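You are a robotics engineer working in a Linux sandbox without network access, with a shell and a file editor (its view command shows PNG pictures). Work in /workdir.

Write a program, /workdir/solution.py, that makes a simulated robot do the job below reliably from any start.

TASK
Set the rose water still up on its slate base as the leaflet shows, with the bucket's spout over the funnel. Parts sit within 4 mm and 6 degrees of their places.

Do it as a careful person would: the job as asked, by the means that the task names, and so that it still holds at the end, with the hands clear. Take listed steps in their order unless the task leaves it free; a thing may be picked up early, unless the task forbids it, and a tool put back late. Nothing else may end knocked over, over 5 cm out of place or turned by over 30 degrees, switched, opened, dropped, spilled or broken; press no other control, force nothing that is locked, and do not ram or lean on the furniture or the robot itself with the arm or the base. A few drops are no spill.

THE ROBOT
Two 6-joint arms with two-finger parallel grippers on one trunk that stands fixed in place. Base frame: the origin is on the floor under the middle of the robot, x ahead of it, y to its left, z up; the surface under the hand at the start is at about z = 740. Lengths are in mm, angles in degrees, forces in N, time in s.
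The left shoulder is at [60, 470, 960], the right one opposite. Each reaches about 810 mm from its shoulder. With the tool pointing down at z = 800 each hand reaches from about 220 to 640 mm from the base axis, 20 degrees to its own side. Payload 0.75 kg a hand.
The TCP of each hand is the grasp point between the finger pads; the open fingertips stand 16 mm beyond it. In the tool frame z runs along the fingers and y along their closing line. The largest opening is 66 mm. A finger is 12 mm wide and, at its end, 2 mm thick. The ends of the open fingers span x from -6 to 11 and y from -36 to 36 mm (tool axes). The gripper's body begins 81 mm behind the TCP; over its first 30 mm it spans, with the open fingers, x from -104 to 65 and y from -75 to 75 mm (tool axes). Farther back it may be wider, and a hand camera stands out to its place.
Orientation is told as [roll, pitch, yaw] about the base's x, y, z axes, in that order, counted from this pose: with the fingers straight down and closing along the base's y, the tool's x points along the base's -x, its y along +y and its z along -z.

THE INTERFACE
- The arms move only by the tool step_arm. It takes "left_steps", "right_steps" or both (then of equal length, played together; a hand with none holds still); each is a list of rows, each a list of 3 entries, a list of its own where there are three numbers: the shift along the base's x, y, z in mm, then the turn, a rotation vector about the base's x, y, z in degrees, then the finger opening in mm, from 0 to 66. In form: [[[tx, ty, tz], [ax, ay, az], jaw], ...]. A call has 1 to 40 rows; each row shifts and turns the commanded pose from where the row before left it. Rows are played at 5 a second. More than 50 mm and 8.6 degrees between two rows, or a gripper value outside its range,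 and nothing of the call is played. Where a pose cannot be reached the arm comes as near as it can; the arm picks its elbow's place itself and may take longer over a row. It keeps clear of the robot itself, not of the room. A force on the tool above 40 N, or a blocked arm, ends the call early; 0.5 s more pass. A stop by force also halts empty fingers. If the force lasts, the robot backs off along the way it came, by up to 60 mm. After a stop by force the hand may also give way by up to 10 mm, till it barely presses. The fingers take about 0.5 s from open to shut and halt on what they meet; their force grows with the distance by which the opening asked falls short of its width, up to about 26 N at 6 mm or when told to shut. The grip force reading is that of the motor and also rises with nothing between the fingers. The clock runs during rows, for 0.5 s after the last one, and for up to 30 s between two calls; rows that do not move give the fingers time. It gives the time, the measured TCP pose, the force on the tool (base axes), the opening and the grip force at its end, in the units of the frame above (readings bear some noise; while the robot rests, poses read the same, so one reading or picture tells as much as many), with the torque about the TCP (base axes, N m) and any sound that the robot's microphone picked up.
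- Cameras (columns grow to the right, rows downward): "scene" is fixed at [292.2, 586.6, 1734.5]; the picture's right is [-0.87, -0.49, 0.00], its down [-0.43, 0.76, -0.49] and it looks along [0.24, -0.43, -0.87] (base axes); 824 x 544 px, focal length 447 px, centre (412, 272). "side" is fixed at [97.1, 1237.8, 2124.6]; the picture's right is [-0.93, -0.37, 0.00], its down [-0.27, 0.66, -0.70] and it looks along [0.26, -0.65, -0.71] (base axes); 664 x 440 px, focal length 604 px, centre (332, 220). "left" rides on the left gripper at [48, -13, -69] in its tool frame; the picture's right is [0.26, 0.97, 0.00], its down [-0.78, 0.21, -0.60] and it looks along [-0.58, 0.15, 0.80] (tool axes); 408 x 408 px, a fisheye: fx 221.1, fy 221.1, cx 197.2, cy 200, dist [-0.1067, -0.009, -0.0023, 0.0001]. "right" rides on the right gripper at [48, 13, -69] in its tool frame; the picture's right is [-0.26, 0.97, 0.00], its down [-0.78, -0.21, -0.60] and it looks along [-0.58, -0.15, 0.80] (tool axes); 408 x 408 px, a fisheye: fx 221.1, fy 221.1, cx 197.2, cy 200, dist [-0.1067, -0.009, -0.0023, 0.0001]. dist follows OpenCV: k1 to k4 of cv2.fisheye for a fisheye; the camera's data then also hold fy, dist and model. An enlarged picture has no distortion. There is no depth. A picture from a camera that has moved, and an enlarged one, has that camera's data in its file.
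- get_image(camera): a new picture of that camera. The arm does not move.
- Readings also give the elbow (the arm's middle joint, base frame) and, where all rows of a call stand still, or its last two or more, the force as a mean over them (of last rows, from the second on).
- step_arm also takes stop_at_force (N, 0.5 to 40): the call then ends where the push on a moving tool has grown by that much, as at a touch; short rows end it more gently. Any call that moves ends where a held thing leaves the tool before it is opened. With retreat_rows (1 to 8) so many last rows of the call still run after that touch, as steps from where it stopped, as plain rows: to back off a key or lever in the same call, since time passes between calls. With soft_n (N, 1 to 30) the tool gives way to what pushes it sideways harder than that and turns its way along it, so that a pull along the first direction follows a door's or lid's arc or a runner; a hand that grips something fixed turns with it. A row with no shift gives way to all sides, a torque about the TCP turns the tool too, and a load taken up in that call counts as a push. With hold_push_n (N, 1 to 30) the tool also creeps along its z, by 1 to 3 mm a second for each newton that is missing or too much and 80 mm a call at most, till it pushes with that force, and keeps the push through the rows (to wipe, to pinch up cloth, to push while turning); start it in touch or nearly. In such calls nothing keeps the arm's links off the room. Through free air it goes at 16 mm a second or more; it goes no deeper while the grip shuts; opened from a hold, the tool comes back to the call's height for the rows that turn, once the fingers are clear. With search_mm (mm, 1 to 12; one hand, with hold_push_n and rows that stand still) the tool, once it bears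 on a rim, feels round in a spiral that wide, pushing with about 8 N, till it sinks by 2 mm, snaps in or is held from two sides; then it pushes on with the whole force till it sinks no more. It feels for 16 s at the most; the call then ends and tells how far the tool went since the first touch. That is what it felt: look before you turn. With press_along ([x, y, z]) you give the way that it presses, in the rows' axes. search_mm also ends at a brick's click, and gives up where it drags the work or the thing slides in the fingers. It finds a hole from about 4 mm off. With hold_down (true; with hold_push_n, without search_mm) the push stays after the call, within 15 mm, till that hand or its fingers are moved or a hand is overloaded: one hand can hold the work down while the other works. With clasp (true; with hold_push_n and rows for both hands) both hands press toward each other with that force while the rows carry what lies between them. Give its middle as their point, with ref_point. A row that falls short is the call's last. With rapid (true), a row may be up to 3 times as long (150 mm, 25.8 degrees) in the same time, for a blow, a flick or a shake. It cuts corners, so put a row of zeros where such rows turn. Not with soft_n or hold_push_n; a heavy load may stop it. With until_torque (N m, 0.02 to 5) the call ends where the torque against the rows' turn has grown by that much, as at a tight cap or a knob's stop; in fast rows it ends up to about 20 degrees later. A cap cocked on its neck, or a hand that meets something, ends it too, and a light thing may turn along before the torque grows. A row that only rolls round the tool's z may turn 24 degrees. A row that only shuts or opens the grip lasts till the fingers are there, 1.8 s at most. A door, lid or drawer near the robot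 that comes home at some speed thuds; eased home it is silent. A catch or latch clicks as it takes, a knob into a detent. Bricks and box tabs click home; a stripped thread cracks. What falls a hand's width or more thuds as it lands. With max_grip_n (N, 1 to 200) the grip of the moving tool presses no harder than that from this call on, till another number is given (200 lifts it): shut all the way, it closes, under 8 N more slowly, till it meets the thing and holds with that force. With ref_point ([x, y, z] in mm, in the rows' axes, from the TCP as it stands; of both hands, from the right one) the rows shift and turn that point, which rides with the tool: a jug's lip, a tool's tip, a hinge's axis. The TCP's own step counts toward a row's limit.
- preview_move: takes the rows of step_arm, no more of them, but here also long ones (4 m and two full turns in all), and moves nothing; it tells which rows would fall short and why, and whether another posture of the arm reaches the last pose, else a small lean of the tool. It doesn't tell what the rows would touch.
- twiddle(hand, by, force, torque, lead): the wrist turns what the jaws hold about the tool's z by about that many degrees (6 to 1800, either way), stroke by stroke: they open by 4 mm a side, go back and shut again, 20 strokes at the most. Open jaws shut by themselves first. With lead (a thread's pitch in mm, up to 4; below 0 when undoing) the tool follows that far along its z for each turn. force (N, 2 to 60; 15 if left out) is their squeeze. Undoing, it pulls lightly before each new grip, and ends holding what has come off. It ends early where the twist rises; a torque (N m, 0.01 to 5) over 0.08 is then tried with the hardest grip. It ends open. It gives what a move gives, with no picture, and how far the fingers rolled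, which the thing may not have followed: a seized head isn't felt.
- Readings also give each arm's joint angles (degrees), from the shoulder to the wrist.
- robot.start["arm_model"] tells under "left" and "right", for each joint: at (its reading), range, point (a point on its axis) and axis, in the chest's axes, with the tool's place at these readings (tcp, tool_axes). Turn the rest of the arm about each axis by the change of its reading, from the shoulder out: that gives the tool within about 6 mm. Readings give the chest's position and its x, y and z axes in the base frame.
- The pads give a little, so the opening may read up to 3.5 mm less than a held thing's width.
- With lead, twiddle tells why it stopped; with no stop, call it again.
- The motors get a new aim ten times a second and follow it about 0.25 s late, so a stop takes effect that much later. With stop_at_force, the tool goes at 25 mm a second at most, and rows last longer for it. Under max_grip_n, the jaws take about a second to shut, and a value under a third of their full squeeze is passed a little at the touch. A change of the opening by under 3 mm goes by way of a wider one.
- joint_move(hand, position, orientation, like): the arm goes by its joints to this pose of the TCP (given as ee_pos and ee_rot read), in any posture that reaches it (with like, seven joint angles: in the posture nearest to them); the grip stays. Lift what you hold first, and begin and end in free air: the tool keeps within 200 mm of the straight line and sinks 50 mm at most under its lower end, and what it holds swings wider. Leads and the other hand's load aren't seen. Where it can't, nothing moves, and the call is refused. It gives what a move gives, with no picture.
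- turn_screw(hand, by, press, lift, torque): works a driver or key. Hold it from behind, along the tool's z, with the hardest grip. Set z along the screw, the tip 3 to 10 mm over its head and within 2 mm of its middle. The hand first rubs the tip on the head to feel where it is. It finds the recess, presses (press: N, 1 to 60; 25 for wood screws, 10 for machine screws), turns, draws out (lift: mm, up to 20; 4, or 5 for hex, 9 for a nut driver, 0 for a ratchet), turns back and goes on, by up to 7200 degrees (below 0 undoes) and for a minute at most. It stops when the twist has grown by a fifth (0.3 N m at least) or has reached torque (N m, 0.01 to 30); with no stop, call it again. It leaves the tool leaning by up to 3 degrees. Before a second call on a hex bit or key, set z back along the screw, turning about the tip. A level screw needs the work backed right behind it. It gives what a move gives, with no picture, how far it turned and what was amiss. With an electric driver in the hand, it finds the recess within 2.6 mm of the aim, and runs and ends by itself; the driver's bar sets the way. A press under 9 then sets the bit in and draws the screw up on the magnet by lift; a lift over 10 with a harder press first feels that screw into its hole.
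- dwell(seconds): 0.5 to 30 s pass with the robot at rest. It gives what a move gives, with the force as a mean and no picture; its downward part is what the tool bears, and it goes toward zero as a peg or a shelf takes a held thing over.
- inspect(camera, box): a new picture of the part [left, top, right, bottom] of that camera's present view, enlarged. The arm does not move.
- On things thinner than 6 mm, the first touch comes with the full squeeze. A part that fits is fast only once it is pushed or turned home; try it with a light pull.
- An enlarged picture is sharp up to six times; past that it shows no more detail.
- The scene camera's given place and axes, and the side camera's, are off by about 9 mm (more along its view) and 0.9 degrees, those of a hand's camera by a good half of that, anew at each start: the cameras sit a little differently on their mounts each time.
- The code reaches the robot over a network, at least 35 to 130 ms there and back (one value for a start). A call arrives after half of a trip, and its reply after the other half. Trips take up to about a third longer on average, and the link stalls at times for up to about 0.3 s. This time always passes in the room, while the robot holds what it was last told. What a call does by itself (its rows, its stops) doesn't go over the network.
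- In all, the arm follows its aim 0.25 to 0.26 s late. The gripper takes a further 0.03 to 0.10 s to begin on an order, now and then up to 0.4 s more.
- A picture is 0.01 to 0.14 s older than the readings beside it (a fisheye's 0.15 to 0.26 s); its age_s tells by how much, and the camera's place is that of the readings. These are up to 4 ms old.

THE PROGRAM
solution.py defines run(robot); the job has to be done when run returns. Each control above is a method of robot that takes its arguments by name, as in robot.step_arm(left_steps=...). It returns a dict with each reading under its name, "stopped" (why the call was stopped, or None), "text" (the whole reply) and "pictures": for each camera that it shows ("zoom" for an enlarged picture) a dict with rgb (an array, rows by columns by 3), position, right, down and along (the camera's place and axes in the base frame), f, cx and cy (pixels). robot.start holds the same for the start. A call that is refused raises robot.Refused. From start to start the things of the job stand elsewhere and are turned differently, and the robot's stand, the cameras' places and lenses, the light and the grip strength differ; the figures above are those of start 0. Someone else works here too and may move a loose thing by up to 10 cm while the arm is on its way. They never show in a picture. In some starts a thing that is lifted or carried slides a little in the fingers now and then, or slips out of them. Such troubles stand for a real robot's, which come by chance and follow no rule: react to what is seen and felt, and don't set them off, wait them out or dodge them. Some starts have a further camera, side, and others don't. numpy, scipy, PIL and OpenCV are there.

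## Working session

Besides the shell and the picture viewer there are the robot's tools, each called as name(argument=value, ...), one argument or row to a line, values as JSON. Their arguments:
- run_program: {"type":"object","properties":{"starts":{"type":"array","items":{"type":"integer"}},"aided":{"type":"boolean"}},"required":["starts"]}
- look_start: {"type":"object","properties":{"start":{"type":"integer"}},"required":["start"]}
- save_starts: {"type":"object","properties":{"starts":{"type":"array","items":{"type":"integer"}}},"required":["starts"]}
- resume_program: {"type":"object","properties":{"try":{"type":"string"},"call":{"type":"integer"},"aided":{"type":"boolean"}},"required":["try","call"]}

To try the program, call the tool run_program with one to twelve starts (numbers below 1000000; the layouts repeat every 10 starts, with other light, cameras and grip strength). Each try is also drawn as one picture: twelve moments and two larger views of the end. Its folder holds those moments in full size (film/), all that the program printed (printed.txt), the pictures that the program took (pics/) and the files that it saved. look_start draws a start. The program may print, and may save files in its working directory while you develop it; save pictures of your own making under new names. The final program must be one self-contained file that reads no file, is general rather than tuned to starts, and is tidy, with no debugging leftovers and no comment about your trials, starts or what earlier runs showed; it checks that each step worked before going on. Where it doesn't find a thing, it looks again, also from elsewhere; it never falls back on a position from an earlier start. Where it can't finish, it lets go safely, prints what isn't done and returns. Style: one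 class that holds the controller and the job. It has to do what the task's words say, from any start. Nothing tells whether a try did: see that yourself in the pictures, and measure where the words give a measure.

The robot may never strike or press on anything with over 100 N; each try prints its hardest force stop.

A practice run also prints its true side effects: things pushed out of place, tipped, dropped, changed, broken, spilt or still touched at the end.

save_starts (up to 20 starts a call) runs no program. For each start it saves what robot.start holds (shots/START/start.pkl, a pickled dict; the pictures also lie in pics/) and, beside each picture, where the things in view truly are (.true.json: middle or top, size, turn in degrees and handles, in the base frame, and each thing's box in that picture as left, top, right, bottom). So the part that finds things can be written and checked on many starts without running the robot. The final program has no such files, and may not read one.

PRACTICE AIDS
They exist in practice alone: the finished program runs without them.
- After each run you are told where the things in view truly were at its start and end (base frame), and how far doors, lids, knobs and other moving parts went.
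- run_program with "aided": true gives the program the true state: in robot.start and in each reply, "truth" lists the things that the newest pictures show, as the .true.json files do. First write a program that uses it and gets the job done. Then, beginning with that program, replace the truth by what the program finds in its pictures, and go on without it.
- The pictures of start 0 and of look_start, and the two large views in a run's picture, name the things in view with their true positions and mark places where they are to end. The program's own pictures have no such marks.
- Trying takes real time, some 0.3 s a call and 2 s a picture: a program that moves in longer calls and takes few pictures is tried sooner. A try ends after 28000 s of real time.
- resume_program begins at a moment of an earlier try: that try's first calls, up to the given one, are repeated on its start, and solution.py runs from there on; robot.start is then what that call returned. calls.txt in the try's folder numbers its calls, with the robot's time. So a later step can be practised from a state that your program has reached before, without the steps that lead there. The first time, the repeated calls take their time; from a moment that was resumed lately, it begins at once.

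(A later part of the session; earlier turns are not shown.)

```bash
cd /workdir; cat src/g_job*
```

```text
# ------------------------------------------------------------------------- job

WHOLE_TABLE = [((570, 0), (310, 620))]
TILES = [((x, y), (135, 225)) for x in (395, 660) for y in (-445, 0, 445)]


class Trouble(Exception):
    """A step did not work."""


class StillBuilder:
    """Holds the robot's controls and builds the still with them."""

    def __init__(self, robot):
        self.robot, self.scene = robot, Scene(robot.start)
        self.planner = Planner(self.scene)
        self.rests = {arm: self.planner.rest_postures(arm)[0] for arm in self.scene.arms}
        self.places = grid_of(range(300, 780, 40), range(-640, 641, 40), TABLE + 25)
        self.unseen = np.ones(len(self.places))

    # -- moving

    def take_readings(self, reply):
        for arm in self.scene.arms:
            arm.read(reply)

    def anchor(self, arm):
        """Gives the motors a known aim, where the arm now is."""
        aim = arm.joints + arm.sag(arm.joints)
        pose, s = arm.shoulder @ links(aim[None])[2][0], arm.side
        try:
            self.take_readings(self.robot.joint_move(
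                hand=arm.name, position=pose[:3, 3].tolist(),
                orientation=Rotation.from_matrix(pose[:3, :3] @ DOWN).as_euler("xyz", degrees=True).tolist(),
                like=np.insert(aim / DEG * [-s, 1, 1, -s, 1, -s], 2, 0).tolist()))
            arm.aim, arm.adrift = aim, False
        except self.robot.Refused:
            pass

    def play(self, arm, aims, jaws):
        """Sends the motors through the aims, one to a row."""
        poses, rows = links(np.vstack([arm.aim, aims]))[2], []
        for a, b, jaw in zip(poses, poses[1:], jaws):
            twist = twist_between(a, b, a[:3, 3])
            parts = int(max(norm(twist[:3]) / 48, norm(twist[3:]) / (8.4 * DEG))) + 1
            rows += [[(twist[:3] / parts).tolist(), (twist[3:] / parts / DEG).tolist(), float(jaw)]] * parts
        arm.aim, arm.jaw = aims[-1], jaws[-1]
        for first in range(0, len(rows), 40):
            reply = self.robot.step_arm(**{arm.name + "_steps": rows[first:first + 40]})
            self.take_readings(reply)
            if reply["stopped"]:
                arm.aim, arm.adrift = arm.joints + arm.sag(arm.joints), True
                raise Trouble(f"the {arm.name} arm was stopped: {reply['stopped']}")

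    def follow(self, arm, legs, pace, free):
        """Moves along legs, each a run of postures, easing in and out; in `free` air it learns from the miss."""
        aims = []
        for leg in legs:
            steps = np.diff(links(leg)[2][:, :3, 3], axis=0)
            rows = 1.57 * len(steps) * max(norm(steps).max() / pace, norm(np.diff(leg, axis=0)).max() / (9 * DEG))
            play = PLAY * np.clip((leg[-1] - leg[0]) / (.15 * DEG), -1, 1)
            for place in (1 - np.cos(np.linspace(0, np.pi, int(rows) + 4)[1:])) / 2 * len(steps):
                joints = np.array([np.interp(place, range(len(leg)), angles) for angles in leg.T])
                aims.append(joints + arm.sag(joints) + play)
        self.play(arm, aims + aims[-1:] * 2, [arm.jaw] * (len(aims) + 2))
        sent, reached = links(np.array([legs[-1][-1], arm.joints]))[2]
        miss = twist_between(sent, reached, sent[:3, 3])
        if norm(miss[:3]) > 18 or norm(miss[3:]) > 4 * DEG:
            arm.adrift = True
        elif free:
            lesson = .35 * np.clip(legs[-1][-1] - arm.joints, -DEG, DEG)
            arm.sag_bias = np.clip(arm.sag_bias + lesson, -1.5 * DEG, 1.5 * DEG)

    def reach(self, arm, pose, pace=14, free=True):
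        """Takes the hand straight to a pose near by."""
        start = arm.tool.pose
        twist = twist_between(start, pose, start[:3, 3])
        leg = arm.solve(np.array([nudge(start, share * twist, start[:3, 3]) for share in np.linspace(0, 1, 7)]))
        if not in_range(leg[1:], -4 * DEG).all() or np.abs(np.diff(leg, axis=0)).max() > 25 * DEG:
            raise Trouble(f"a place is beyond the {arm.name} arm's reach")
        self.follow(arm, [leg], pace, free)

    def travel(self, arm, joints, opening=None):
        """Takes the arm to a posture by a way that is clear."""
        if arm.adrift:
            self.anchor(arm)
        arm.jaw = arm.jaw if opening is None else opening
        for berth, tipping in ((14, 35), (10, 70), (4, 180), (1, 180)):
            path = self.planner.route(arm, joints, round(arm.grip.width if arm.held else arm.jaw), berth, tipping * DEG)
            if path is not None:
                break
        else:
            raise Trouble(f"no clear way was found for the {arm.name} arm")
        self.follow(arm, [np.linspace(a, b, 7) for a, b in zip(path, path[1:])], 32 if arm.held else 44, True)
        if arm.adrift:
            raise Trouble(f"the {arm.name} arm did not get where it was sent")

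    def park(self, arm):
        if np.abs(self.rests[arm] - arm.joints).max() > 8 * DEG:
            self.travel(arm, self.rests[arm])

    def work_jaws(self, arm, openings):
        self.play(arm, [arm.aim] * len(openings), openings)

    # -- looking

    def photograph(self, name, box, patch=None):
        return Picture(self.robot.inspect(camera=name, box=box)["pictures"]["zoom"], self.scene.cameras[name], patch)

    def look(self, name, things, points, slack=2.0, bar=GOOD_FIT):
        """Looks at the points with a camera, and there for each of the things; gives what `track` tells."""
        scene, box = self.scene, None
        if len(points):
            doubt = scene.doubt(things[0], scene.cameras[name], points.mean(0))
            box = scene.window(name, points, 6 + 2 * slack + 2 * doubt)
        if box is None:
            return [None] * len(things)
        picture = self.photograph(name, box)
        return [scene.track(picture, thing, slack if thing is things[0] or thing.kind.on and not thing.seated else .4, bar)
                for thing in things]

    def look_at(self, name, thing, others=(), slack=2.0, bar=GOOD_FIT):
        """Whether a camera sees the thing about where it is believed; it also takes in the others."""
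        return self.look(name, [thing, *others], self.scene.in_sight(name, thing), slack, bar)[0]

    def look_at_seat(self, name, thing, slack=1.0):
        """Looks at a thing and at its sockets together; tells which of them were seen."""
        scene, supports = self.scene, self.scene.supports(thing)
        spots = [scene.in_sight(name, one) for one in [thing, *supports]]
        if name in scene.fixed and len(spots[0]) < .15 * len(thing.kind.skin):
            return [None] * len(spots)
        spots[1:] = [points[norm(points - socket) < 75] for points, socket in zip(spots[1:], scene.sockets(thing))]
        others = [one for one in scene.known([thing, *supports]) if one.seated or one.name == "slate"]
        return self.look(name, [thing, *supports, *others], np.vstack(spots), slack)[:len(spots)]

    def calibrate_fingers(self, arm, opening):
        """Looks at the hand's own fingertips at an opening."""
        if abs(arm.opening - opening) > 3:
            self.work_jaws(arm, [opening] * 4)
        tips = finger_shape(round(arm.opening)).point
        box = self.scene.window(arm.name, apply(arm.tool.pose, tips[tips[:, 2] > -20]), 9)
        return self.scene.find_fingers(self.photograph(arm.name, box), arm)

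    # -- finding

    def scout(self, name, patches, things, bar, levels=(0, 0, 1, 2)):
        """Searches patches of the table, each a middle and two half sizes, for things not yet known."""
        scene, pictures = self.scene, []
        for patch in patches:
            (x, y), (deep, wide) = patch
            marks = [grid_of(np.linspace(x - deep, x + deep, 7), np.linspace(y - wide, y + wide, 7), z)
                     for z in (TABLE, TABLE + 90)]
            box = scene.window(name, np.vstack(marks), 40)
            pictures += [self.photograph(name, box, patch)] if box else []
        for picture in pictures:
            for thing in scene.known():
                if np.all(np.abs(thing.centre[:2] - picture.patch[0]) < np.add(picture.patch[1], thing.shape.radius)):
                    scene.track(picture, thing)
        for level in levels:
            for thing in scene.discover(pictures, things, level, bar - .06):
                thing.known = not thing.kind.on or bool(self.look_at(name, thing, slack=3, bar=bar - .05))
        for picture in pictures if any(thing.kind.on for thing in things) else ():
            places = apply(inverse(picture.camera.pose), self.places)
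            within = np.all(np.abs(self.places[:, :2] - picture.patch[0]) <= picture.patch[1], 1)
            self.unseen[within & picture.shows(places) & ~scene.screen_of(picture, None)(places)] *= .3

    def scout_from_afar(self, things, patches, levels=(0, 0, 1, 2)):
        """Searches with the fixed cameras, the arms out of their way."""
        for name in self.scene.fixed:
            if not all(thing.known for thing in things):
                for arm in self.scene.arms:
                    self.park(arm)
                self.scout(name, patches, things, GOOD_FIND, levels)

    def view(self, arm, points, distance, but=()):
        """Takes a hand to where its camera sees the points."""
        self.park(self.scene.other(arm))
        joints = self.planner.viewpoint(arm, points, distance, but)
        if joints is None:
            raise Trouble(f"the {arm.name} hand has no view of a place")
        self.travel(arm, joints, OPEN)

    def scout_by_hand(self, things, rounds):
        """Looks with the hands' cameras where the things are likeliest to be, till all are found."""
        near = cdist(self.places, self.places) < 135
        for number in range(rounds):
            if all(thing.known for thing in things):
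                return
            best = np.argmax(near @ self.unseen)
            points = self.places[near[best] & (self.unseen >= .4 * self.unseen[near[best]].max())]
            arm = self.scene.arms[int(points[:, 1].mean() < 0)]
            with suppress(Trouble):
                self.view(arm, points, 360)
                bar = GOOD_FIND - .06 * (number >= rounds / 2)
                for group, half in (([thing for thing in things if not thing.kind.on], 330), (things, 125)):
                    if not all(thing.known for thing in group):
                        self.scout(arm.name, [(self.places[best, :2], (half, half))], group, bar)
            self.unseen[near[best]] *= .7

    def survey(self):
        """Finds the furniture and the parts, and learns how the cameras and the arms' readings err."""
        scene, slate = self.scene, self.scene.things["slate"]
        self.scout_from_afar([thing for thing in scene.things.values() if not thing.kind.on], WHOLE_TABLE, (0, 0))
        self.scout_from_afar(scene.parts, TILES, (0, 0, 1))
        self.scout_from_afar(scene.parts, TILES, (1, 2))
        self.scout_by_hand([slate], 10)
        if not slate.known:
            raise Trouble("the slate was not found")
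        for arm in reversed(scene.arms):
            for opening, aside in ((OPEN, 300), (24, 0), (OPEN, 0)):
                points = slate.centre + EY * aside * arm.side + grid_of((-130, 0, 130), (-130, 0, 130), 0)
                with suppress(Trouble):
                    self.view(arm, points, 330, [slate])
                    self.calibrate_fingers(arm, opening)
                    self.look(arm.name, scene.known(), points, 3)
        self.scout_by_hand(list(scene.things.values()), 16)
        self.planner.floor = TABLE

    def search(self, thing, rounds):
        """Finds a thing again: in its seat, near where it was last believed, or anywhere."""
        scene, last = self.scene, thing.centre
        self.unseen = .02 + np.exp(-.5 * (norm((self.places - last)[:, :2]) / 110) ** 2)
        for arm in scene.arms:
            self.park(arm)
        if thing.kind.on and all(one.seated or not one.kind.on for one in scene.supports(thing)):
            pose = thing.pose
            thing.put(scene.seat(thing), spread(1.5, 2), scene.supports(thing)[0])
            if any(self.look_at(name, thing, bar=GOOD_FIND) for name in scene.fixed):
                return
            thing.put(pose, spread(50, 30))
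            thing.known = False
        self.scout_from_afar([thing], [(last[:2], (150, 190))] if thing.kind.on else WHOLE_TABLE)
        self.scout_by_hand([thing], min(rounds, 2))
        self.scout_from_afar([thing], TILES)
        self.scout_by_hand([thing], rounds)

    def review(self, wanted):
        """Looks whether the loose things still stand where they are believed, and finds those that do not."""
        scene, lost = self.scene, [wanted]
        for side in (1, -1):
            loose = [thing for thing in scene.known() if not thing.seated and thing.kind.rough < .5
                     and side * thing.centre[1] > 0]
            points = [apply(thing.pose, thing.kind.skin) for thing in loose]
            for thing, seen in zip(loose, self.look("scene", loose, np.vstack(points)) if loose else ()):
                if seen is False and not any(self.look_at(name, thing, slack=4) for name in scene.fixed):
                    thing.known = False
                    lost.insert(0, thing)
        for thing in lost:
            if not thing.known:
                self.search(thing, 14)

    # -- handling

    def neighbours(self, thing):
        return [other for other in self.scene.known([thing])
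                if other.shape.distance(apply(inverse(other.pose), thing.centre[None]))[0] < 90 and other.kind.rough < 1]

    def pick(self, thing, arm, grip, tool):
        """Looks at the thing on the way in, pinches it and lifts it."""
        scene, planner, own = self.scene, self.planner, inverse(thing.pose) @ tool
        self.park(scene.other(arm))
        starts = arm.solve(np.array([grip.backed(tool, back) for back in (95, 70, BACK)]))
        usable = in_range(starts) & (planner.room(arm, starts, grip.opening) > 3) | [False, False, True]
        self.travel(arm, starts[np.argmax(usable)], grip.opening)
        for back in (32, 12):
            if not (self.look_at(arm.name, thing, self.neighbours(thing)) or self.look_at(arm.name, thing, slack=8)):
                thing.known = False
                raise Trouble(f"the {thing.name} is not where it was")
            now = thing.pose @ own
            if norm(now[:3, 3] - tool[:3, 3]) > 25 or np.isinf(planner.rate(arm, now[None], grip, thing, LIFT, 1.5)):
                raise Trouble(f"the {thing.name} needs another grip")
            self.reach(arm, grip.backed(now, back))
        for back, limits in ((12, (2.5, 1.8, 5)), (0, (2.2, 4, 2.2))):
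            for _ in range(4):
                goal = grip.backed(thing.pose @ own, back)
                if np.all(np.abs(apply(inverse(goal), arm.tool.pose[:3, 3])) < limits):
                    break
                self.reach(arm, goal, 8, back > 0)
        self.work_jaws(arm, list(np.linspace(grip.opening, max(grip.width - 8, 0), 6)[1:]) + [0] * 3)
        thing.failed.append(tool)
        if not -5 < arm.opening - grip.width < 2.5:
            thing.loosen(spread(4, 6))
            raise Trouble(f"the fingers did not close squarely on the {thing.name}")
        arm.held, arm.grip, arm.origin, thing.seated = thing, grip, thing.pose, False
        in_socket = scene.offset(thing, scene.seat(thing))[0] < 15
        scene.note_pinched(thing, arm)
        self.reach(arm, shift(EZ * (thing.kind.depth + HOVER if in_socket else LIFT)) @ arm.tool.pose, 10)
        self.find_in_hand(arm)

    def feel_grip(self, arm):
        """Makes sure that the thing is still between the fingers."""
        thing = arm.held
        if arm.opening < arm.grip.width - 6 and not self.look_at(arm.name, thing, slack=4):
            arm.held, thing.known = None, False
            thing.hand_to(None, spread(1, 1))
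            raise Trouble(f"the {thing.name} left the fingers")

    def find_in_hand(self, arm):
        """Sees how the thing lies in the fingers; it may have slid, or swung about their closing line."""
        thing, tool = arm.held, arm.tool.pose
        self.feel_grip(arm)
        if self.look_at(arm.name, thing, slack=1.5):
            return
        pivot, pose, axes = apply(thing.pose, arm.grip.site[:3, 3]), thing.pose, both(tool[:3, :3])
        for angle in (0, 15, -15, 35, -35, 55, -55, 80, -80):
            swung = nudge(pose, np.r_[0, 0, 0, tool[:3, 1] * angle * DEG], pivot)
            thing.put(swung, axes @ spread((4, 1, 4), (2, 8, 2)) @ axes.T, arm.tool, arm.tool)
            if self.look_at(arm.name, thing, bar=GOOD_FIND - .05):
                return
        thing.put(pose, axes @ spread((3, 1, 3), (2, 6, 2)) @ axes.T, arm.tool, arm.tool)
        if not any(self.look_at(name, thing, slack=3) for name in self.scene.fixed):
            raise Trouble(f"the {thing.name} was not seen in the hand")

    def let_go(self, arm):
        """Opens the fingers gently and draws the hand back along them."""
        thing, opening = arm.held, arm.grip.opening
        self.work_jaws(arm, list(np.linspace(max(arm.opening - 3, 0), opening, 5)) + [opening])
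        arm.held = None
        thing.hand_to(None, spread(1.5, 2))
        self.reach(arm, arm.grip.backed(arm.tool.pose, BACK))

    def set_down(self, arm, pose):
        """Stands the held thing on a free spot."""
        thing, spin = arm.held, self.planner.choose_turn(arm, pose, HOVER)
        if spin is None:
            raise Trouble(f"the {thing.name} cannot be set down as it lies in the hand")
        self.travel(arm, arm.solve((shift(EZ * HOVER) @ pose @ spin @ inverse(thing.local))[None])[0])
        for height in (6, 0, -.5, -1.5):
            if height > -1:
                self.find_in_hand(arm)
            self.reach(arm, shift(EZ * height) @ pose @ spin @ inverse(thing.local), 8, height > 0)
            if self.scene.offset(thing, pose)[1] < .8:
                break
        self.let_go(arm)
        thing.failed.clear()
        if not self.look_at(arm.name, thing, slack=3):
            thing.known = False

    def insert(self, arm):
        """Lowers the held thing into its socket in small steps, each checked by eye."""
        scene, thing = self.scene, arm.held
        depth = thing.kind.depth
        spin = self.planner.choose_turn(arm, scene.seat(thing), depth + HOVER)
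        if spin is None:
            raise Trouble(f"the {thing.name} cannot be put in as it lies in the hand")

        def hand_at(height):
            return shift(EZ * height) @ scene.seat(thing) @ spin @ inverse(thing.local)

        self.travel(arm, arm.solve(hand_at(depth + HOVER)[None])[0])
        for support in scene.supports(thing):
            support.loosen(spread((.4, .4, .02), (.02, .02, .1)))
        wanted = depth + HOVER
        for _ in range(24):
            self.feel_grip(arm)
            seen = self.look_at_seat(arm.name, thing)
            if not seen[0] and wanted > depth:
                self.find_in_hand(arm)
            if wanted > depth and (wanted > depth + 10 or not all(seen)):
                for name in scene.fixed:
                    self.look_at_seat(name, thing)
            aside, height, lean = scene.offset(thing, scene.seat(thing))
            self.trace(f"wanted {wanted:.1f} aside {aside:.1f} height {height:.1f} lean {lean / DEG:.1f} seen {seen}")
            if height < 1.5 and aside < 3.5:
                return self.let_go(arm)
            if height < depth - 3.5 and aside < 3.5:
                wanted = max(height - 22, -1)
            elif wanted < depth or height > depth + 9 or aside > 1.7:
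                wanted = depth + 5
            else:
                wanted = max(depth - 6, -1)
            self.reach(arm, hand_at(wanted), 8, wanted > depth)
        raise Trouble(f"the {thing.name} does not go in")

    def check_seated(self, thing, cameras):
        """Whether the thing is seen to stand in its place."""
        scene = self.scene
        seen = [self.look_at_seat(name, thing, 2.5)[0] for name in cameras]
        aside, height, lean = scene.offset(thing, scene.seat(thing))
        self.trace(f"check aside {aside:.1f} height {height:.1f} lean {lean / DEG:.1f} seen {seen}")
        if not any(seen):
            thing.known = False
        elif aside < 3 and -5 < height < 3.5 and lean < 4 * DEG:
            scene.note_seated(thing)
        return thing.seated

    def stow(self, arm):
        """Gets rid of the held thing gently: on a free spot, or else where it was taken from."""
        scene, thing = self.scene, arm.held
        aside, height, _ = scene.offset(thing, scene.seat(thing))
        if aside < 25 and height < thing.kind.depth + HOVER - 5:
            with suppress(Trouble):
                self.reach(arm, shift(EZ * (thing.kind.depth + HOVER - height)) @ arm.tool.pose, 8)
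        for spot in [*self.planner.free_spots(thing), arm.origin]:
            if arm.held:
                with suppress(Trouble):
                    self.set_down(arm, spot)

    def recover(self):
        """Leaves both hands empty and clear after a step has gone wrong."""
        for arm in self.scene.arms:
            with suppress(Trouble):
                if arm.held:
                    self.feel_grip(arm)
                    self.stow(arm)
            with suppress(Trouble):
                if arm.held:
                    self.let_go(arm)
                elif self.planner.room(arm, arm.joints[None], round(arm.opening))[0] < 3:
                    self.work_jaws(arm, [max(arm.jaw, min(OPEN, arm.opening + 14))] * 4)
                    self.reach(arm, arm.tool.pose @ shift(-EZ * BACK))

    def install(self, thing):
        """Brings one part to its place, and tries again where a step does not work."""
        scene = self.scene
        for _ in range(6):
            try:
                self.review(thing)
                if not thing.known:
                    raise Trouble(f"the {thing.name} was not found")
                if scene.offset(thing, scene.seat(thing))[0] < 4 and self.check_seated(thing, scene.fixed):
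                    return
                plan = self.planner.plan(thing)
                if plan is None:
                    break
                arm, grip, tool, stopover = plan
                self.pick(thing, arm, grip, tool)
                if stopover is not None:
                    self.set_down(arm, stopover)
                    continue
                self.insert(arm)
                if self.check_seated(thing, [arm.name] + scene.fixed):
                    return
            except Trouble as trouble:
                print(trouble)
                self.recover()
        raise Trouble(f"the {thing.name} is not in its place")

    def run(self):
        """Finds everything, then puts the parts together in the leaflet's order."""
        try:
            self.survey()
            for thing in self.scene.parts:
                self.install(thing)
        except Trouble as trouble:
            print(trouble)
        for arm in self.scene.arms:
            with suppress(Trouble):
                self.park(arm)
```

run_program(
  starts=[50,52,53,54,55,57],
)

```text
start 50: the program ran to its end; ended at 1297 s after 748 calls; force stops 0; side effects: none; picture: runs/013_start50/film.png
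truly, at the start (base frame, mm): slate still base middle [510.0, -20.0, 757.0], turned -90.0 degrees; spirit burner middle [366.0, 314.0, 761.0], turned 114.0 degrees; brass wick holder middle [391.0, 88.0, 753.0], turned 150.0 degrees; black pot stand middle [506.0, 487.0, 768.0], turned 179.0 degrees; copper pot middle [527.0, 209.0, 788.0], turned -71.0 degrees; sieve plate middle [625.0, 261.0, 760.0], turned -4.0 degrees; copper column middle [446.0, 367.0, 785.0], turned -76.0 degrees; rose petal basket middle [604.0, 353.0, 778.0], turned 134.0 degrees; onion dome middle [635.0, 62.0, 771.0], turned -4.0 degrees; rose water bottle middle [579.0, -359.0, 795.0], turned 155.0 degrees; drip funnel middle [618.0, -244.0, 770.0], turned -120.0 degrees; wooden pillar middle [616.0, -510.0, 808.0], turned -138.0 degrees; cooling bucket middle [498.0, -234.0, 790.0], turned 25.0 degrees; cooling coil middle [678.0, -70.0, 786.0], turned 141.0 degrees; arched steam pipe middle [472.0, -403.0, 773.0], turned 102.0 degrees; boiler parts board middle [471.0, 294.0, 748.0], turned -90.0 degrees
truly, at the end (base frame, mm): slate still base middle [510.0, -20.0, 757.0], turned -90.0 degrees; spirit burner middle [509.0, 72.0, 770.0], turned 128.0 degrees; brass wick holder middle [509.0, 72.0, 784.0], turned 156.0 degrees; black pot stand middle [510.0, 72.0, 786.0], turned 143.0 degrees; copper pot middle [509.0, 73.0, 841.0], turned -89.0 degrees; sieve plate middle [509.0, 72.0, 877.0], turned -25.0 degrees; copper column middle [510.0, 72.0, 904.0], turned -111.0 degrees; rose petal basket middle [511.0, 72.0, 923.0], turned 105.0 degrees; onion dome middle [511.0, 72.0, 959.0], turned 27.0 degrees; rose water bottle middle [511.0, -120.0, 804.0], turned -179.0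 degrees; drip funnel middle [511.0, -120.0, 851.0], turned -108.0 degrees; wooden pillar middle [511.0, -48.0, 826.0], turned -88.0 degrees; cooling bucket middle [512.0, -70.0, 924.0], turned -87.0 degrees; cooling coil middle [350.0, -94.0, 786.0], turned -156.0 degrees; arched steam pipe middle [472.0, -403.0, 773.0], turned 102.0 degrees
survey 249s cpu 53 []
the coil does not go in
the coil does not go in
the coil does not go in
the coil does not go in
the coil does not go in
the coil is not where it was
the coil is not in its place
end 3333s cpu 370 calls 748 seated 12

start 52: the program ran to its end; ended at 2100 s after 1135 calls; force stops 0; side effects: none; picture: runs/013_start52/film.png
truly, at the start (base frame, mm): slate still base middle [537.0, -17.0, 757.0], turned 85.0 degrees; spirit burner middle [355.0, -149.0, 752.0], turned 59.0 degrees; brass wick holder middle [607.0, 277.0, 753.0], turned -34.0 degrees; black pot stand middle [284.0, 412.0, 773.0], turned 30.0 degrees; copper pot middle [425.0, 230.0, 788.0], turned -90.0 degrees; sieve plate middle [306.0, 120.0, 753.0], turned -49.0 degrees; copper column middle [581.0, 460.0, 776.0], turned 148.0 degrees; rose petal basket middle [379.0, 437.0, 774.0], turned -164.0 degrees; onion dome middle [639.0, 209.0, 769.0], turned -76.0 degrees; rose water bottle middle [433.0, -340.0, 795.0], turned 12.0 degrees; drip funnel middle [304.0, -291.0, 770.0], turned -115.0 degrees; wooden pillar middle [579.0, -393.0, 817.0], turned 150.0 degrees; cooling bucket middle [313.0, -529.0, 764.0], turned -172.0 degrees; cooling coil middle [567.0, -511.0, 786.0], turned 112.0 degrees; arched steam pipe middle [367.0, -2.0, 764.0], turned -144.0 degrees; boiler parts board middle [440.0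, 295.0, 748.0], turned -90.0 degrees
truly, at the end (base frame, mm): slate still base middle [537.0, -17.0, 757.0], turned 85.0 degrees; spirit burner middle [528.0, -108.0, 770.0], turned 55.0 degrees; brass wick holder middle [528.0, -108.0, 784.0], turned 178.0 degrees; black pot stand middle [528.0, -109.0, 786.0], turned 177.0 degrees; copper pot middle [528.0, -109.0, 841.0], turned -28.0 degrees; sieve plate middle [529.0, -109.0, 877.0], turned 5.0 degrees; copper column middle [528.0, -109.0, 904.0], turned 39.0 degrees; rose petal basket middle [529.0, -110.0, 923.0], turned 26.0 degrees; onion dome middle [528.0, -110.0, 959.0], turned -59.0 degrees; rose water bottle middle [547.0, 83.0, 804.0], turned -72.0 degrees; drip funnel middle [547.0, 83.0, 851.0], turned 152.0 degrees; wooden pillar middle [540.0, 11.0, 826.0], turned 56.0 degrees; cooling bucket middle [543.0, 33.0, 924.0], turned 83.0 degrees; cooling coil middle [389.0, -1.0, 786.0], turned -26.0 degrees; arched steam pipe middle [309.0, 76.0, 746.0], turned -144.0 degrees
survey 499s cpu 119 []
the wick holder does not go in
the dome does not go in
the funnel does not go in
the coil does not go in
the coil does not go in
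the coil does not go in
the coil does not go in
the coil does not go in
the coil does not go in
the coil is not in its place
end 4785s cpu 509 calls 1135 seated 12

start 53: the program ran to its end; ended at 1618 s after 951 calls; force stops 0; side effects: none; picture: runs/013_start53/film.png
truly, at the start (base frame, mm): slate still base middle [513.0, -120.0, 757.0], turned -89.0 degrees; spirit burner middle [399.0, -165.0, 752.0], turned 167.0 degrees; brass wick holder middle [432.0, 212.0, 762.0], turned -114.0 degrees; black pot stand middle [400.0, 340.0, 775.0], turned -112.0 degrees; copper pot middle [451.0, 108.0, 788.0], turned -94.0 degrees; sieve plate middle [382.0, -42.0, 753.0], turned -56.0 degrees; copper column middle [547.0, 419.0, 766.0], turned 177.0 degrees; rose petal basket middle [584.0, 156.0, 778.0], turned 80.0 degrees; onion dome middle [492.0, 208.0, 780.0], turned -5.0 degrees; rose water bottle middle [743.0, -533.0, 786.0], turned 180.0 degrees; drip funnel middle [354.0, -346.0, 770.0], turned -73.0 degrees; wooden pillar middle [593.0, -629.0, 764.0], turned -7.0 degrees; cooling bucket middle [419.0, -542.0, 792.0], turned 141.0 degrees; cooling coil middle [374.0, -243.0, 786.0], turned 157.0 degrees; arched steam pipe middle [733.0, -263.0, 764.0], turned -130.0 degrees; cooler parts board middle [479.0, -437.0, 752.0], turned -88.0 degrees
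truly, at the end (base frame, mm): slate still base middle [514.0, -120.0, 757.0], turned -89.0 degrees; spirit burner middle [512.0, -28.0, 770.0], turned 168.0 degrees; brass wick holder middle [512.0, -28.0, 784.0], turned 170.0 degrees; black pot stand middle [512.0, -28.0, 786.0], turned 81.0 degrees; copper pot middle [513.0, -29.0, 841.0], turned -99.0 degrees; sieve plate middle [513.0, -29.0, 877.0], turned -51.0 degrees; copper column middle [513.0, -29.0, 904.0], turned 1.0 degrees; rose petal basket middle [513.0, -29.0, 923.0], turned 14.0 degrees; onion dome middle [513.0, -29.0, 959.0], turned -106.0 degrees; rose water bottle middle [515.0, -220.0, 804.0], turned -155.0 degrees; drip funnel middle [516.0, -220.0, 851.0], turned -76.0 degrees; wooden pillar middle [514.0, -148.0, 826.0], turned -27.0 degrees; cooling bucket middle [538.0, -147.0, 924.0], turned 4.0 degrees; cooling coil middle [363.0, 3.0, 786.0], turned -39.0 degrees; arched steam pipe middle [733.0, -263.0, 764.0], turned -130.0 degrees
survey 215s cpu 42 ['funnel [ 8.2 -4.3  0.9] t8/0', 'bucket [ 44.2 -16.9  -1.3] t1/3']
the wick holder does not go in
the coil does not go in
the coil does not go in
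the coil does not go in
the coil does not go in
the coil does not go in
the coil does not go in
the coil is not in its place
end 4090s cpu 428 calls 951 seated 12

start 54: the program ran to its end; ended at 1012 s after 595 calls; force stops 0; side effects: none; picture: runs/013_start54/film.png
truly, at the start (base frame, mm): slate still base middle [510.0, -70.0, 757.0], turned -90.0 degrees; spirit burner middle [663.0, -89.0, 752.0], turned -23.0 degrees; brass wick holder middle [428.0, 112.0, 753.0], turned -100.0 degrees; black pot stand middle [331.0, 305.0, 774.0], turned -36.0 degrees; copper pot middle [504.0, 261.0, 788.0], turned 27.0 degrees; sieve plate middle [383.0, 60.0, 753.0], turned -9.0 degrees; copper column middle [493.0, 365.0, 785.0], turned 81.0 degrees; rose petal basket middle [376.0, 459.0, 769.0], turned -95.0 degrees; onion dome middle [617.0, 267.0, 780.0], turned -41.0 degrees; rose water bottle middle [453.0, -265.0, 795.0], turned -62.0 degrees; drip funnel middle [471.0, -381.0, 770.0], turned -116.0 degrees; wooden pillar middle [624.0, -596.0, 764.0], turned -1.0 degrees; cooling bucket middle [712.0, -288.0, 764.0], turned 70.0 degrees; cooling coil middle [349.0, -34.0, 786.0], turned 91.0 degrees; arched steam pipe middle [406.0, -108.0, 764.0], turned -98.0 degrees; boiler parts board middle [490.0, 245.0, 748.0], turned -90.0 degrees
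truly, at the end (base frame, mm): slate still base middle [510.0, -70.0, 757.0], turned -90.0 degrees; spirit burner middle [510.0, 23.0, 770.0], turned 0.0 degrees; brass wick holder middle [510.0, 23.0, 784.0], turned 133.0 degrees; black pot stand middle [510.0, 22.0, 786.0], turned 97.0 degrees; copper pot middle [509.0, 23.0, 841.0], turned 33.0 degrees; sieve plate middle [510.0, 24.0, 877.0], turned -10.0 degrees; copper column middle [509.0, 23.0, 904.0], turned 70.0 degrees; rose petal basket middle [509.0, 23.0, 923.0], turned 1.0 degrees; onion dome middle [509.0, 23.0, 959.0], turned -76.0 degrees; rose water bottle middle [510.0, -170.0, 804.0], turned -60.0 degrees; drip funnel middle [511.0, -169.0, 851.0], turned -93.0 degrees; wooden pillar middle [510.0, -98.0, 826.0], turned 142.0 degrees; cooling bucket middle [712.0, -288.0, 764.0], turned 70.0 degrees; cooling coil middle [349.0, -34.0, 786.0], turned 91.0 degrees; arched steam pipe middle [406.0, -108.0, 764.0], turned -98.0 degrees
survey 254s cpu 53 ['bucket [ -7.4 -22.6  23.3] t90/90']
the burner does not go in
the burner does not go in
the burner does not go in
the bucket is not in its place
end 2295s cpu 500 calls 595 seated 11

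start 55: the program ran to its end; ended at 1442 s after 830 calls; force stops 0; side effects: none; picture: runs/013_start55/film.png
truly, at the start (base frame, mm): slate still base middle [450.0, -104.0, 757.0], turned 3.0 degrees; spirit burner middle [343.0, 241.0, 761.0], turned 29.0 degrees; brass wick holder middle [351.0, 362.0, 748.0], turned -68.0 degrees; black pot stand middle [560.0, 151.0, 777.0], turned -65.0 degrees; copper pot middle [425.0, 130.0, 788.0], turned -90.0 degrees; sieve plate middle [477.0, 277.0, 762.0], turned 0.0 degrees; copper column middle [416.0, 427.0, 776.0], turned 115.0 degrees; rose petal basket middle [369.0, 20.0, 769.0], turned -63.0 degrees; onion dome middle [517.0, 34.0, 771.0], turned -6.0 degrees; rose water bottle middle [523.0, -502.0, 795.0], turned 60.0 degrees; drip funnel middle [624.0, -633.0, 761.0], turned 39.0 degrees; wooden pillar middle [370.0, -642.0, 808.0], turned 123.0 degrees; cooling bucket middle [338.0, -424.0, 790.0], turned 54.0 degrees; cooling coil middle [472.0, -245.0, 786.0], turned 121.0 degrees; arched steam pipe middle [329.0, -243.0, 764.0], turned -39.0 degrees; boiler parts board middle [440.0, 195.0, 748.0], turned -90.0 degrees
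truly, at the end (base frame, mm): slate still base middle [450.0, -104.0, 757.0], turned 4.0 degrees; spirit burner middle [358.0, -110.0, 770.0], turned 131.0 degrees; brass wick holder middle [358.0, -110.0, 784.0], turned 90.0 degrees; black pot stand middle [358.0, -110.0, 786.0], turned -95.0 degrees; copper pot middle [359.0, -110.0, 841.0], turned -99.0 degrees; sieve plate middle [359.0, -110.0, 877.0], turned 102.0 degrees; copper column middle [359.0, -110.0, 904.0], turned -170.0 degrees; rose petal basket middle [360.0, -110.0, 923.0], turned -60.0 degrees; onion dome middle [359.0, -110.0, 959.0], turned -17.0 degrees; rose water bottle middle [550.0, -98.0, 804.0], turned 101.0 degrees; drip funnel middle [551.0, -98.0, 851.0], turned 91.0 degrees; wooden pillar middle [478.0, -102.0, 826.0], turned -170.0 degrees; cooling bucket middle [502.0, -99.0, 924.0], turned 7.0 degrees; cooling coil middle [450.0, 24.0, 786.0], turned 102.0 degrees; arched steam pipe middle [329.0, -243.0, 764.0], turned -39.0 degrees; boiler parts board middle [440.0, 195.0, 748.0], turned -90.0 degrees
survey 214s cpu 38 []
the coil does not go in
the coil does not go in
the coil does not go in
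the coil does not go in
the coil does not go in
the coil does not go in
the coil is not in its place
end 3517s cpu 314 calls 830 seated 12

start 57: the program ran to its end; ended at 1501 s after 880 calls; force stops 0; side effects: none; picture: runs/013_start57/film.png
truly, at the start (base frame, mm): slate still base middle [488.0, -5.0, 757.0], turned -13.0 degrees; spirit burner middle [467.0, 375.0, 761.0], turned -5.0 degrees; brass wick holder middle [495.0, 448.0, 753.0], turned -69.0 degrees; black pot stand middle [594.0, 282.0, 777.0], turned 71.0 degrees; copper pot middle [443.0, 167.0, 788.0], turned -177.0 degrees; sieve plate middle [536.0, 151.0, 762.0], turned -137.0 degrees; copper column middle [615.0, 170.0, 785.0], turned 100.0 degrees; rose petal basket middle [518.0, 300.0, 778.0], turned -87.0 degrees; onion dome middle [621.0, 479.0, 771.0], turned -113.0 degrees; rose water bottle middle [316.0, -286.0, 786.0], turned -86.0 degrees; drip funnel middle [368.0, -160.0, 761.0], turned -83.0 degrees; wooden pillar middle [692.0, -175.0, 808.0], turned -167.0 degrees; cooling bucket middle [605.0, -435.0, 790.0], turned -169.0 degrees; cooling coil middle [490.0, -165.0, 786.0], turned 118.0 degrees; arched steam pipe middle [420.0, -275.0, 768.0], turned 98.0 degrees; boiler parts board middle [489.0, 276.0, 748.0], turned -94.0 degrees
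truly, at the end (base frame, mm): slate still base middle [488.0, -5.0, 757.0], turned -13.0 degrees; spirit burner middle [398.0, 16.0, 770.0], turned -2.0 degrees; brass wick holder middle [398.0, 17.0, 784.0], turned -133.0 degrees; black pot stand middle [398.0, 15.0, 786.0], turned 39.0 degrees; copper pot middle [398.0, 15.0, 841.0], turned 158.0 degrees; sieve plate middle [399.0, 15.0, 877.0], turned -158.0 degrees; copper column middle [398.0, 15.0, 904.0], turned 73.0 degrees; rose petal basket middle [398.0, 14.0, 923.0], turned -118.0 degrees; onion dome middle [398.0, 14.0, 959.0], turned -176.0 degrees; rose water bottle middle [586.0, -28.0, 804.0], turned 110.0 degrees; drip funnel middle [586.0, -28.0, 851.0], turned -72.0 degrees; wooden pillar middle [516.0, -11.0, 826.0], turned -135.0 degrees; cooling bucket middle [539.0, -14.0, 924.0], turned -8.0 degrees; cooling coil middle [453.0, -141.0, 786.0], turned 150.0 degrees; arched steam pipe middle [420.0, -275.0, 768.0], turned 98.0 degrees
survey 241s cpu 46 []
the burner does not go in
the wick holder is not where it was
the coil does not go in
the coil does not go in
the coil does not go in
the coil does not go in
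the coil does not go in
the coil does not go in
the coil is not in its place
end 3650s cpu 331 calls 880 seated 12
```

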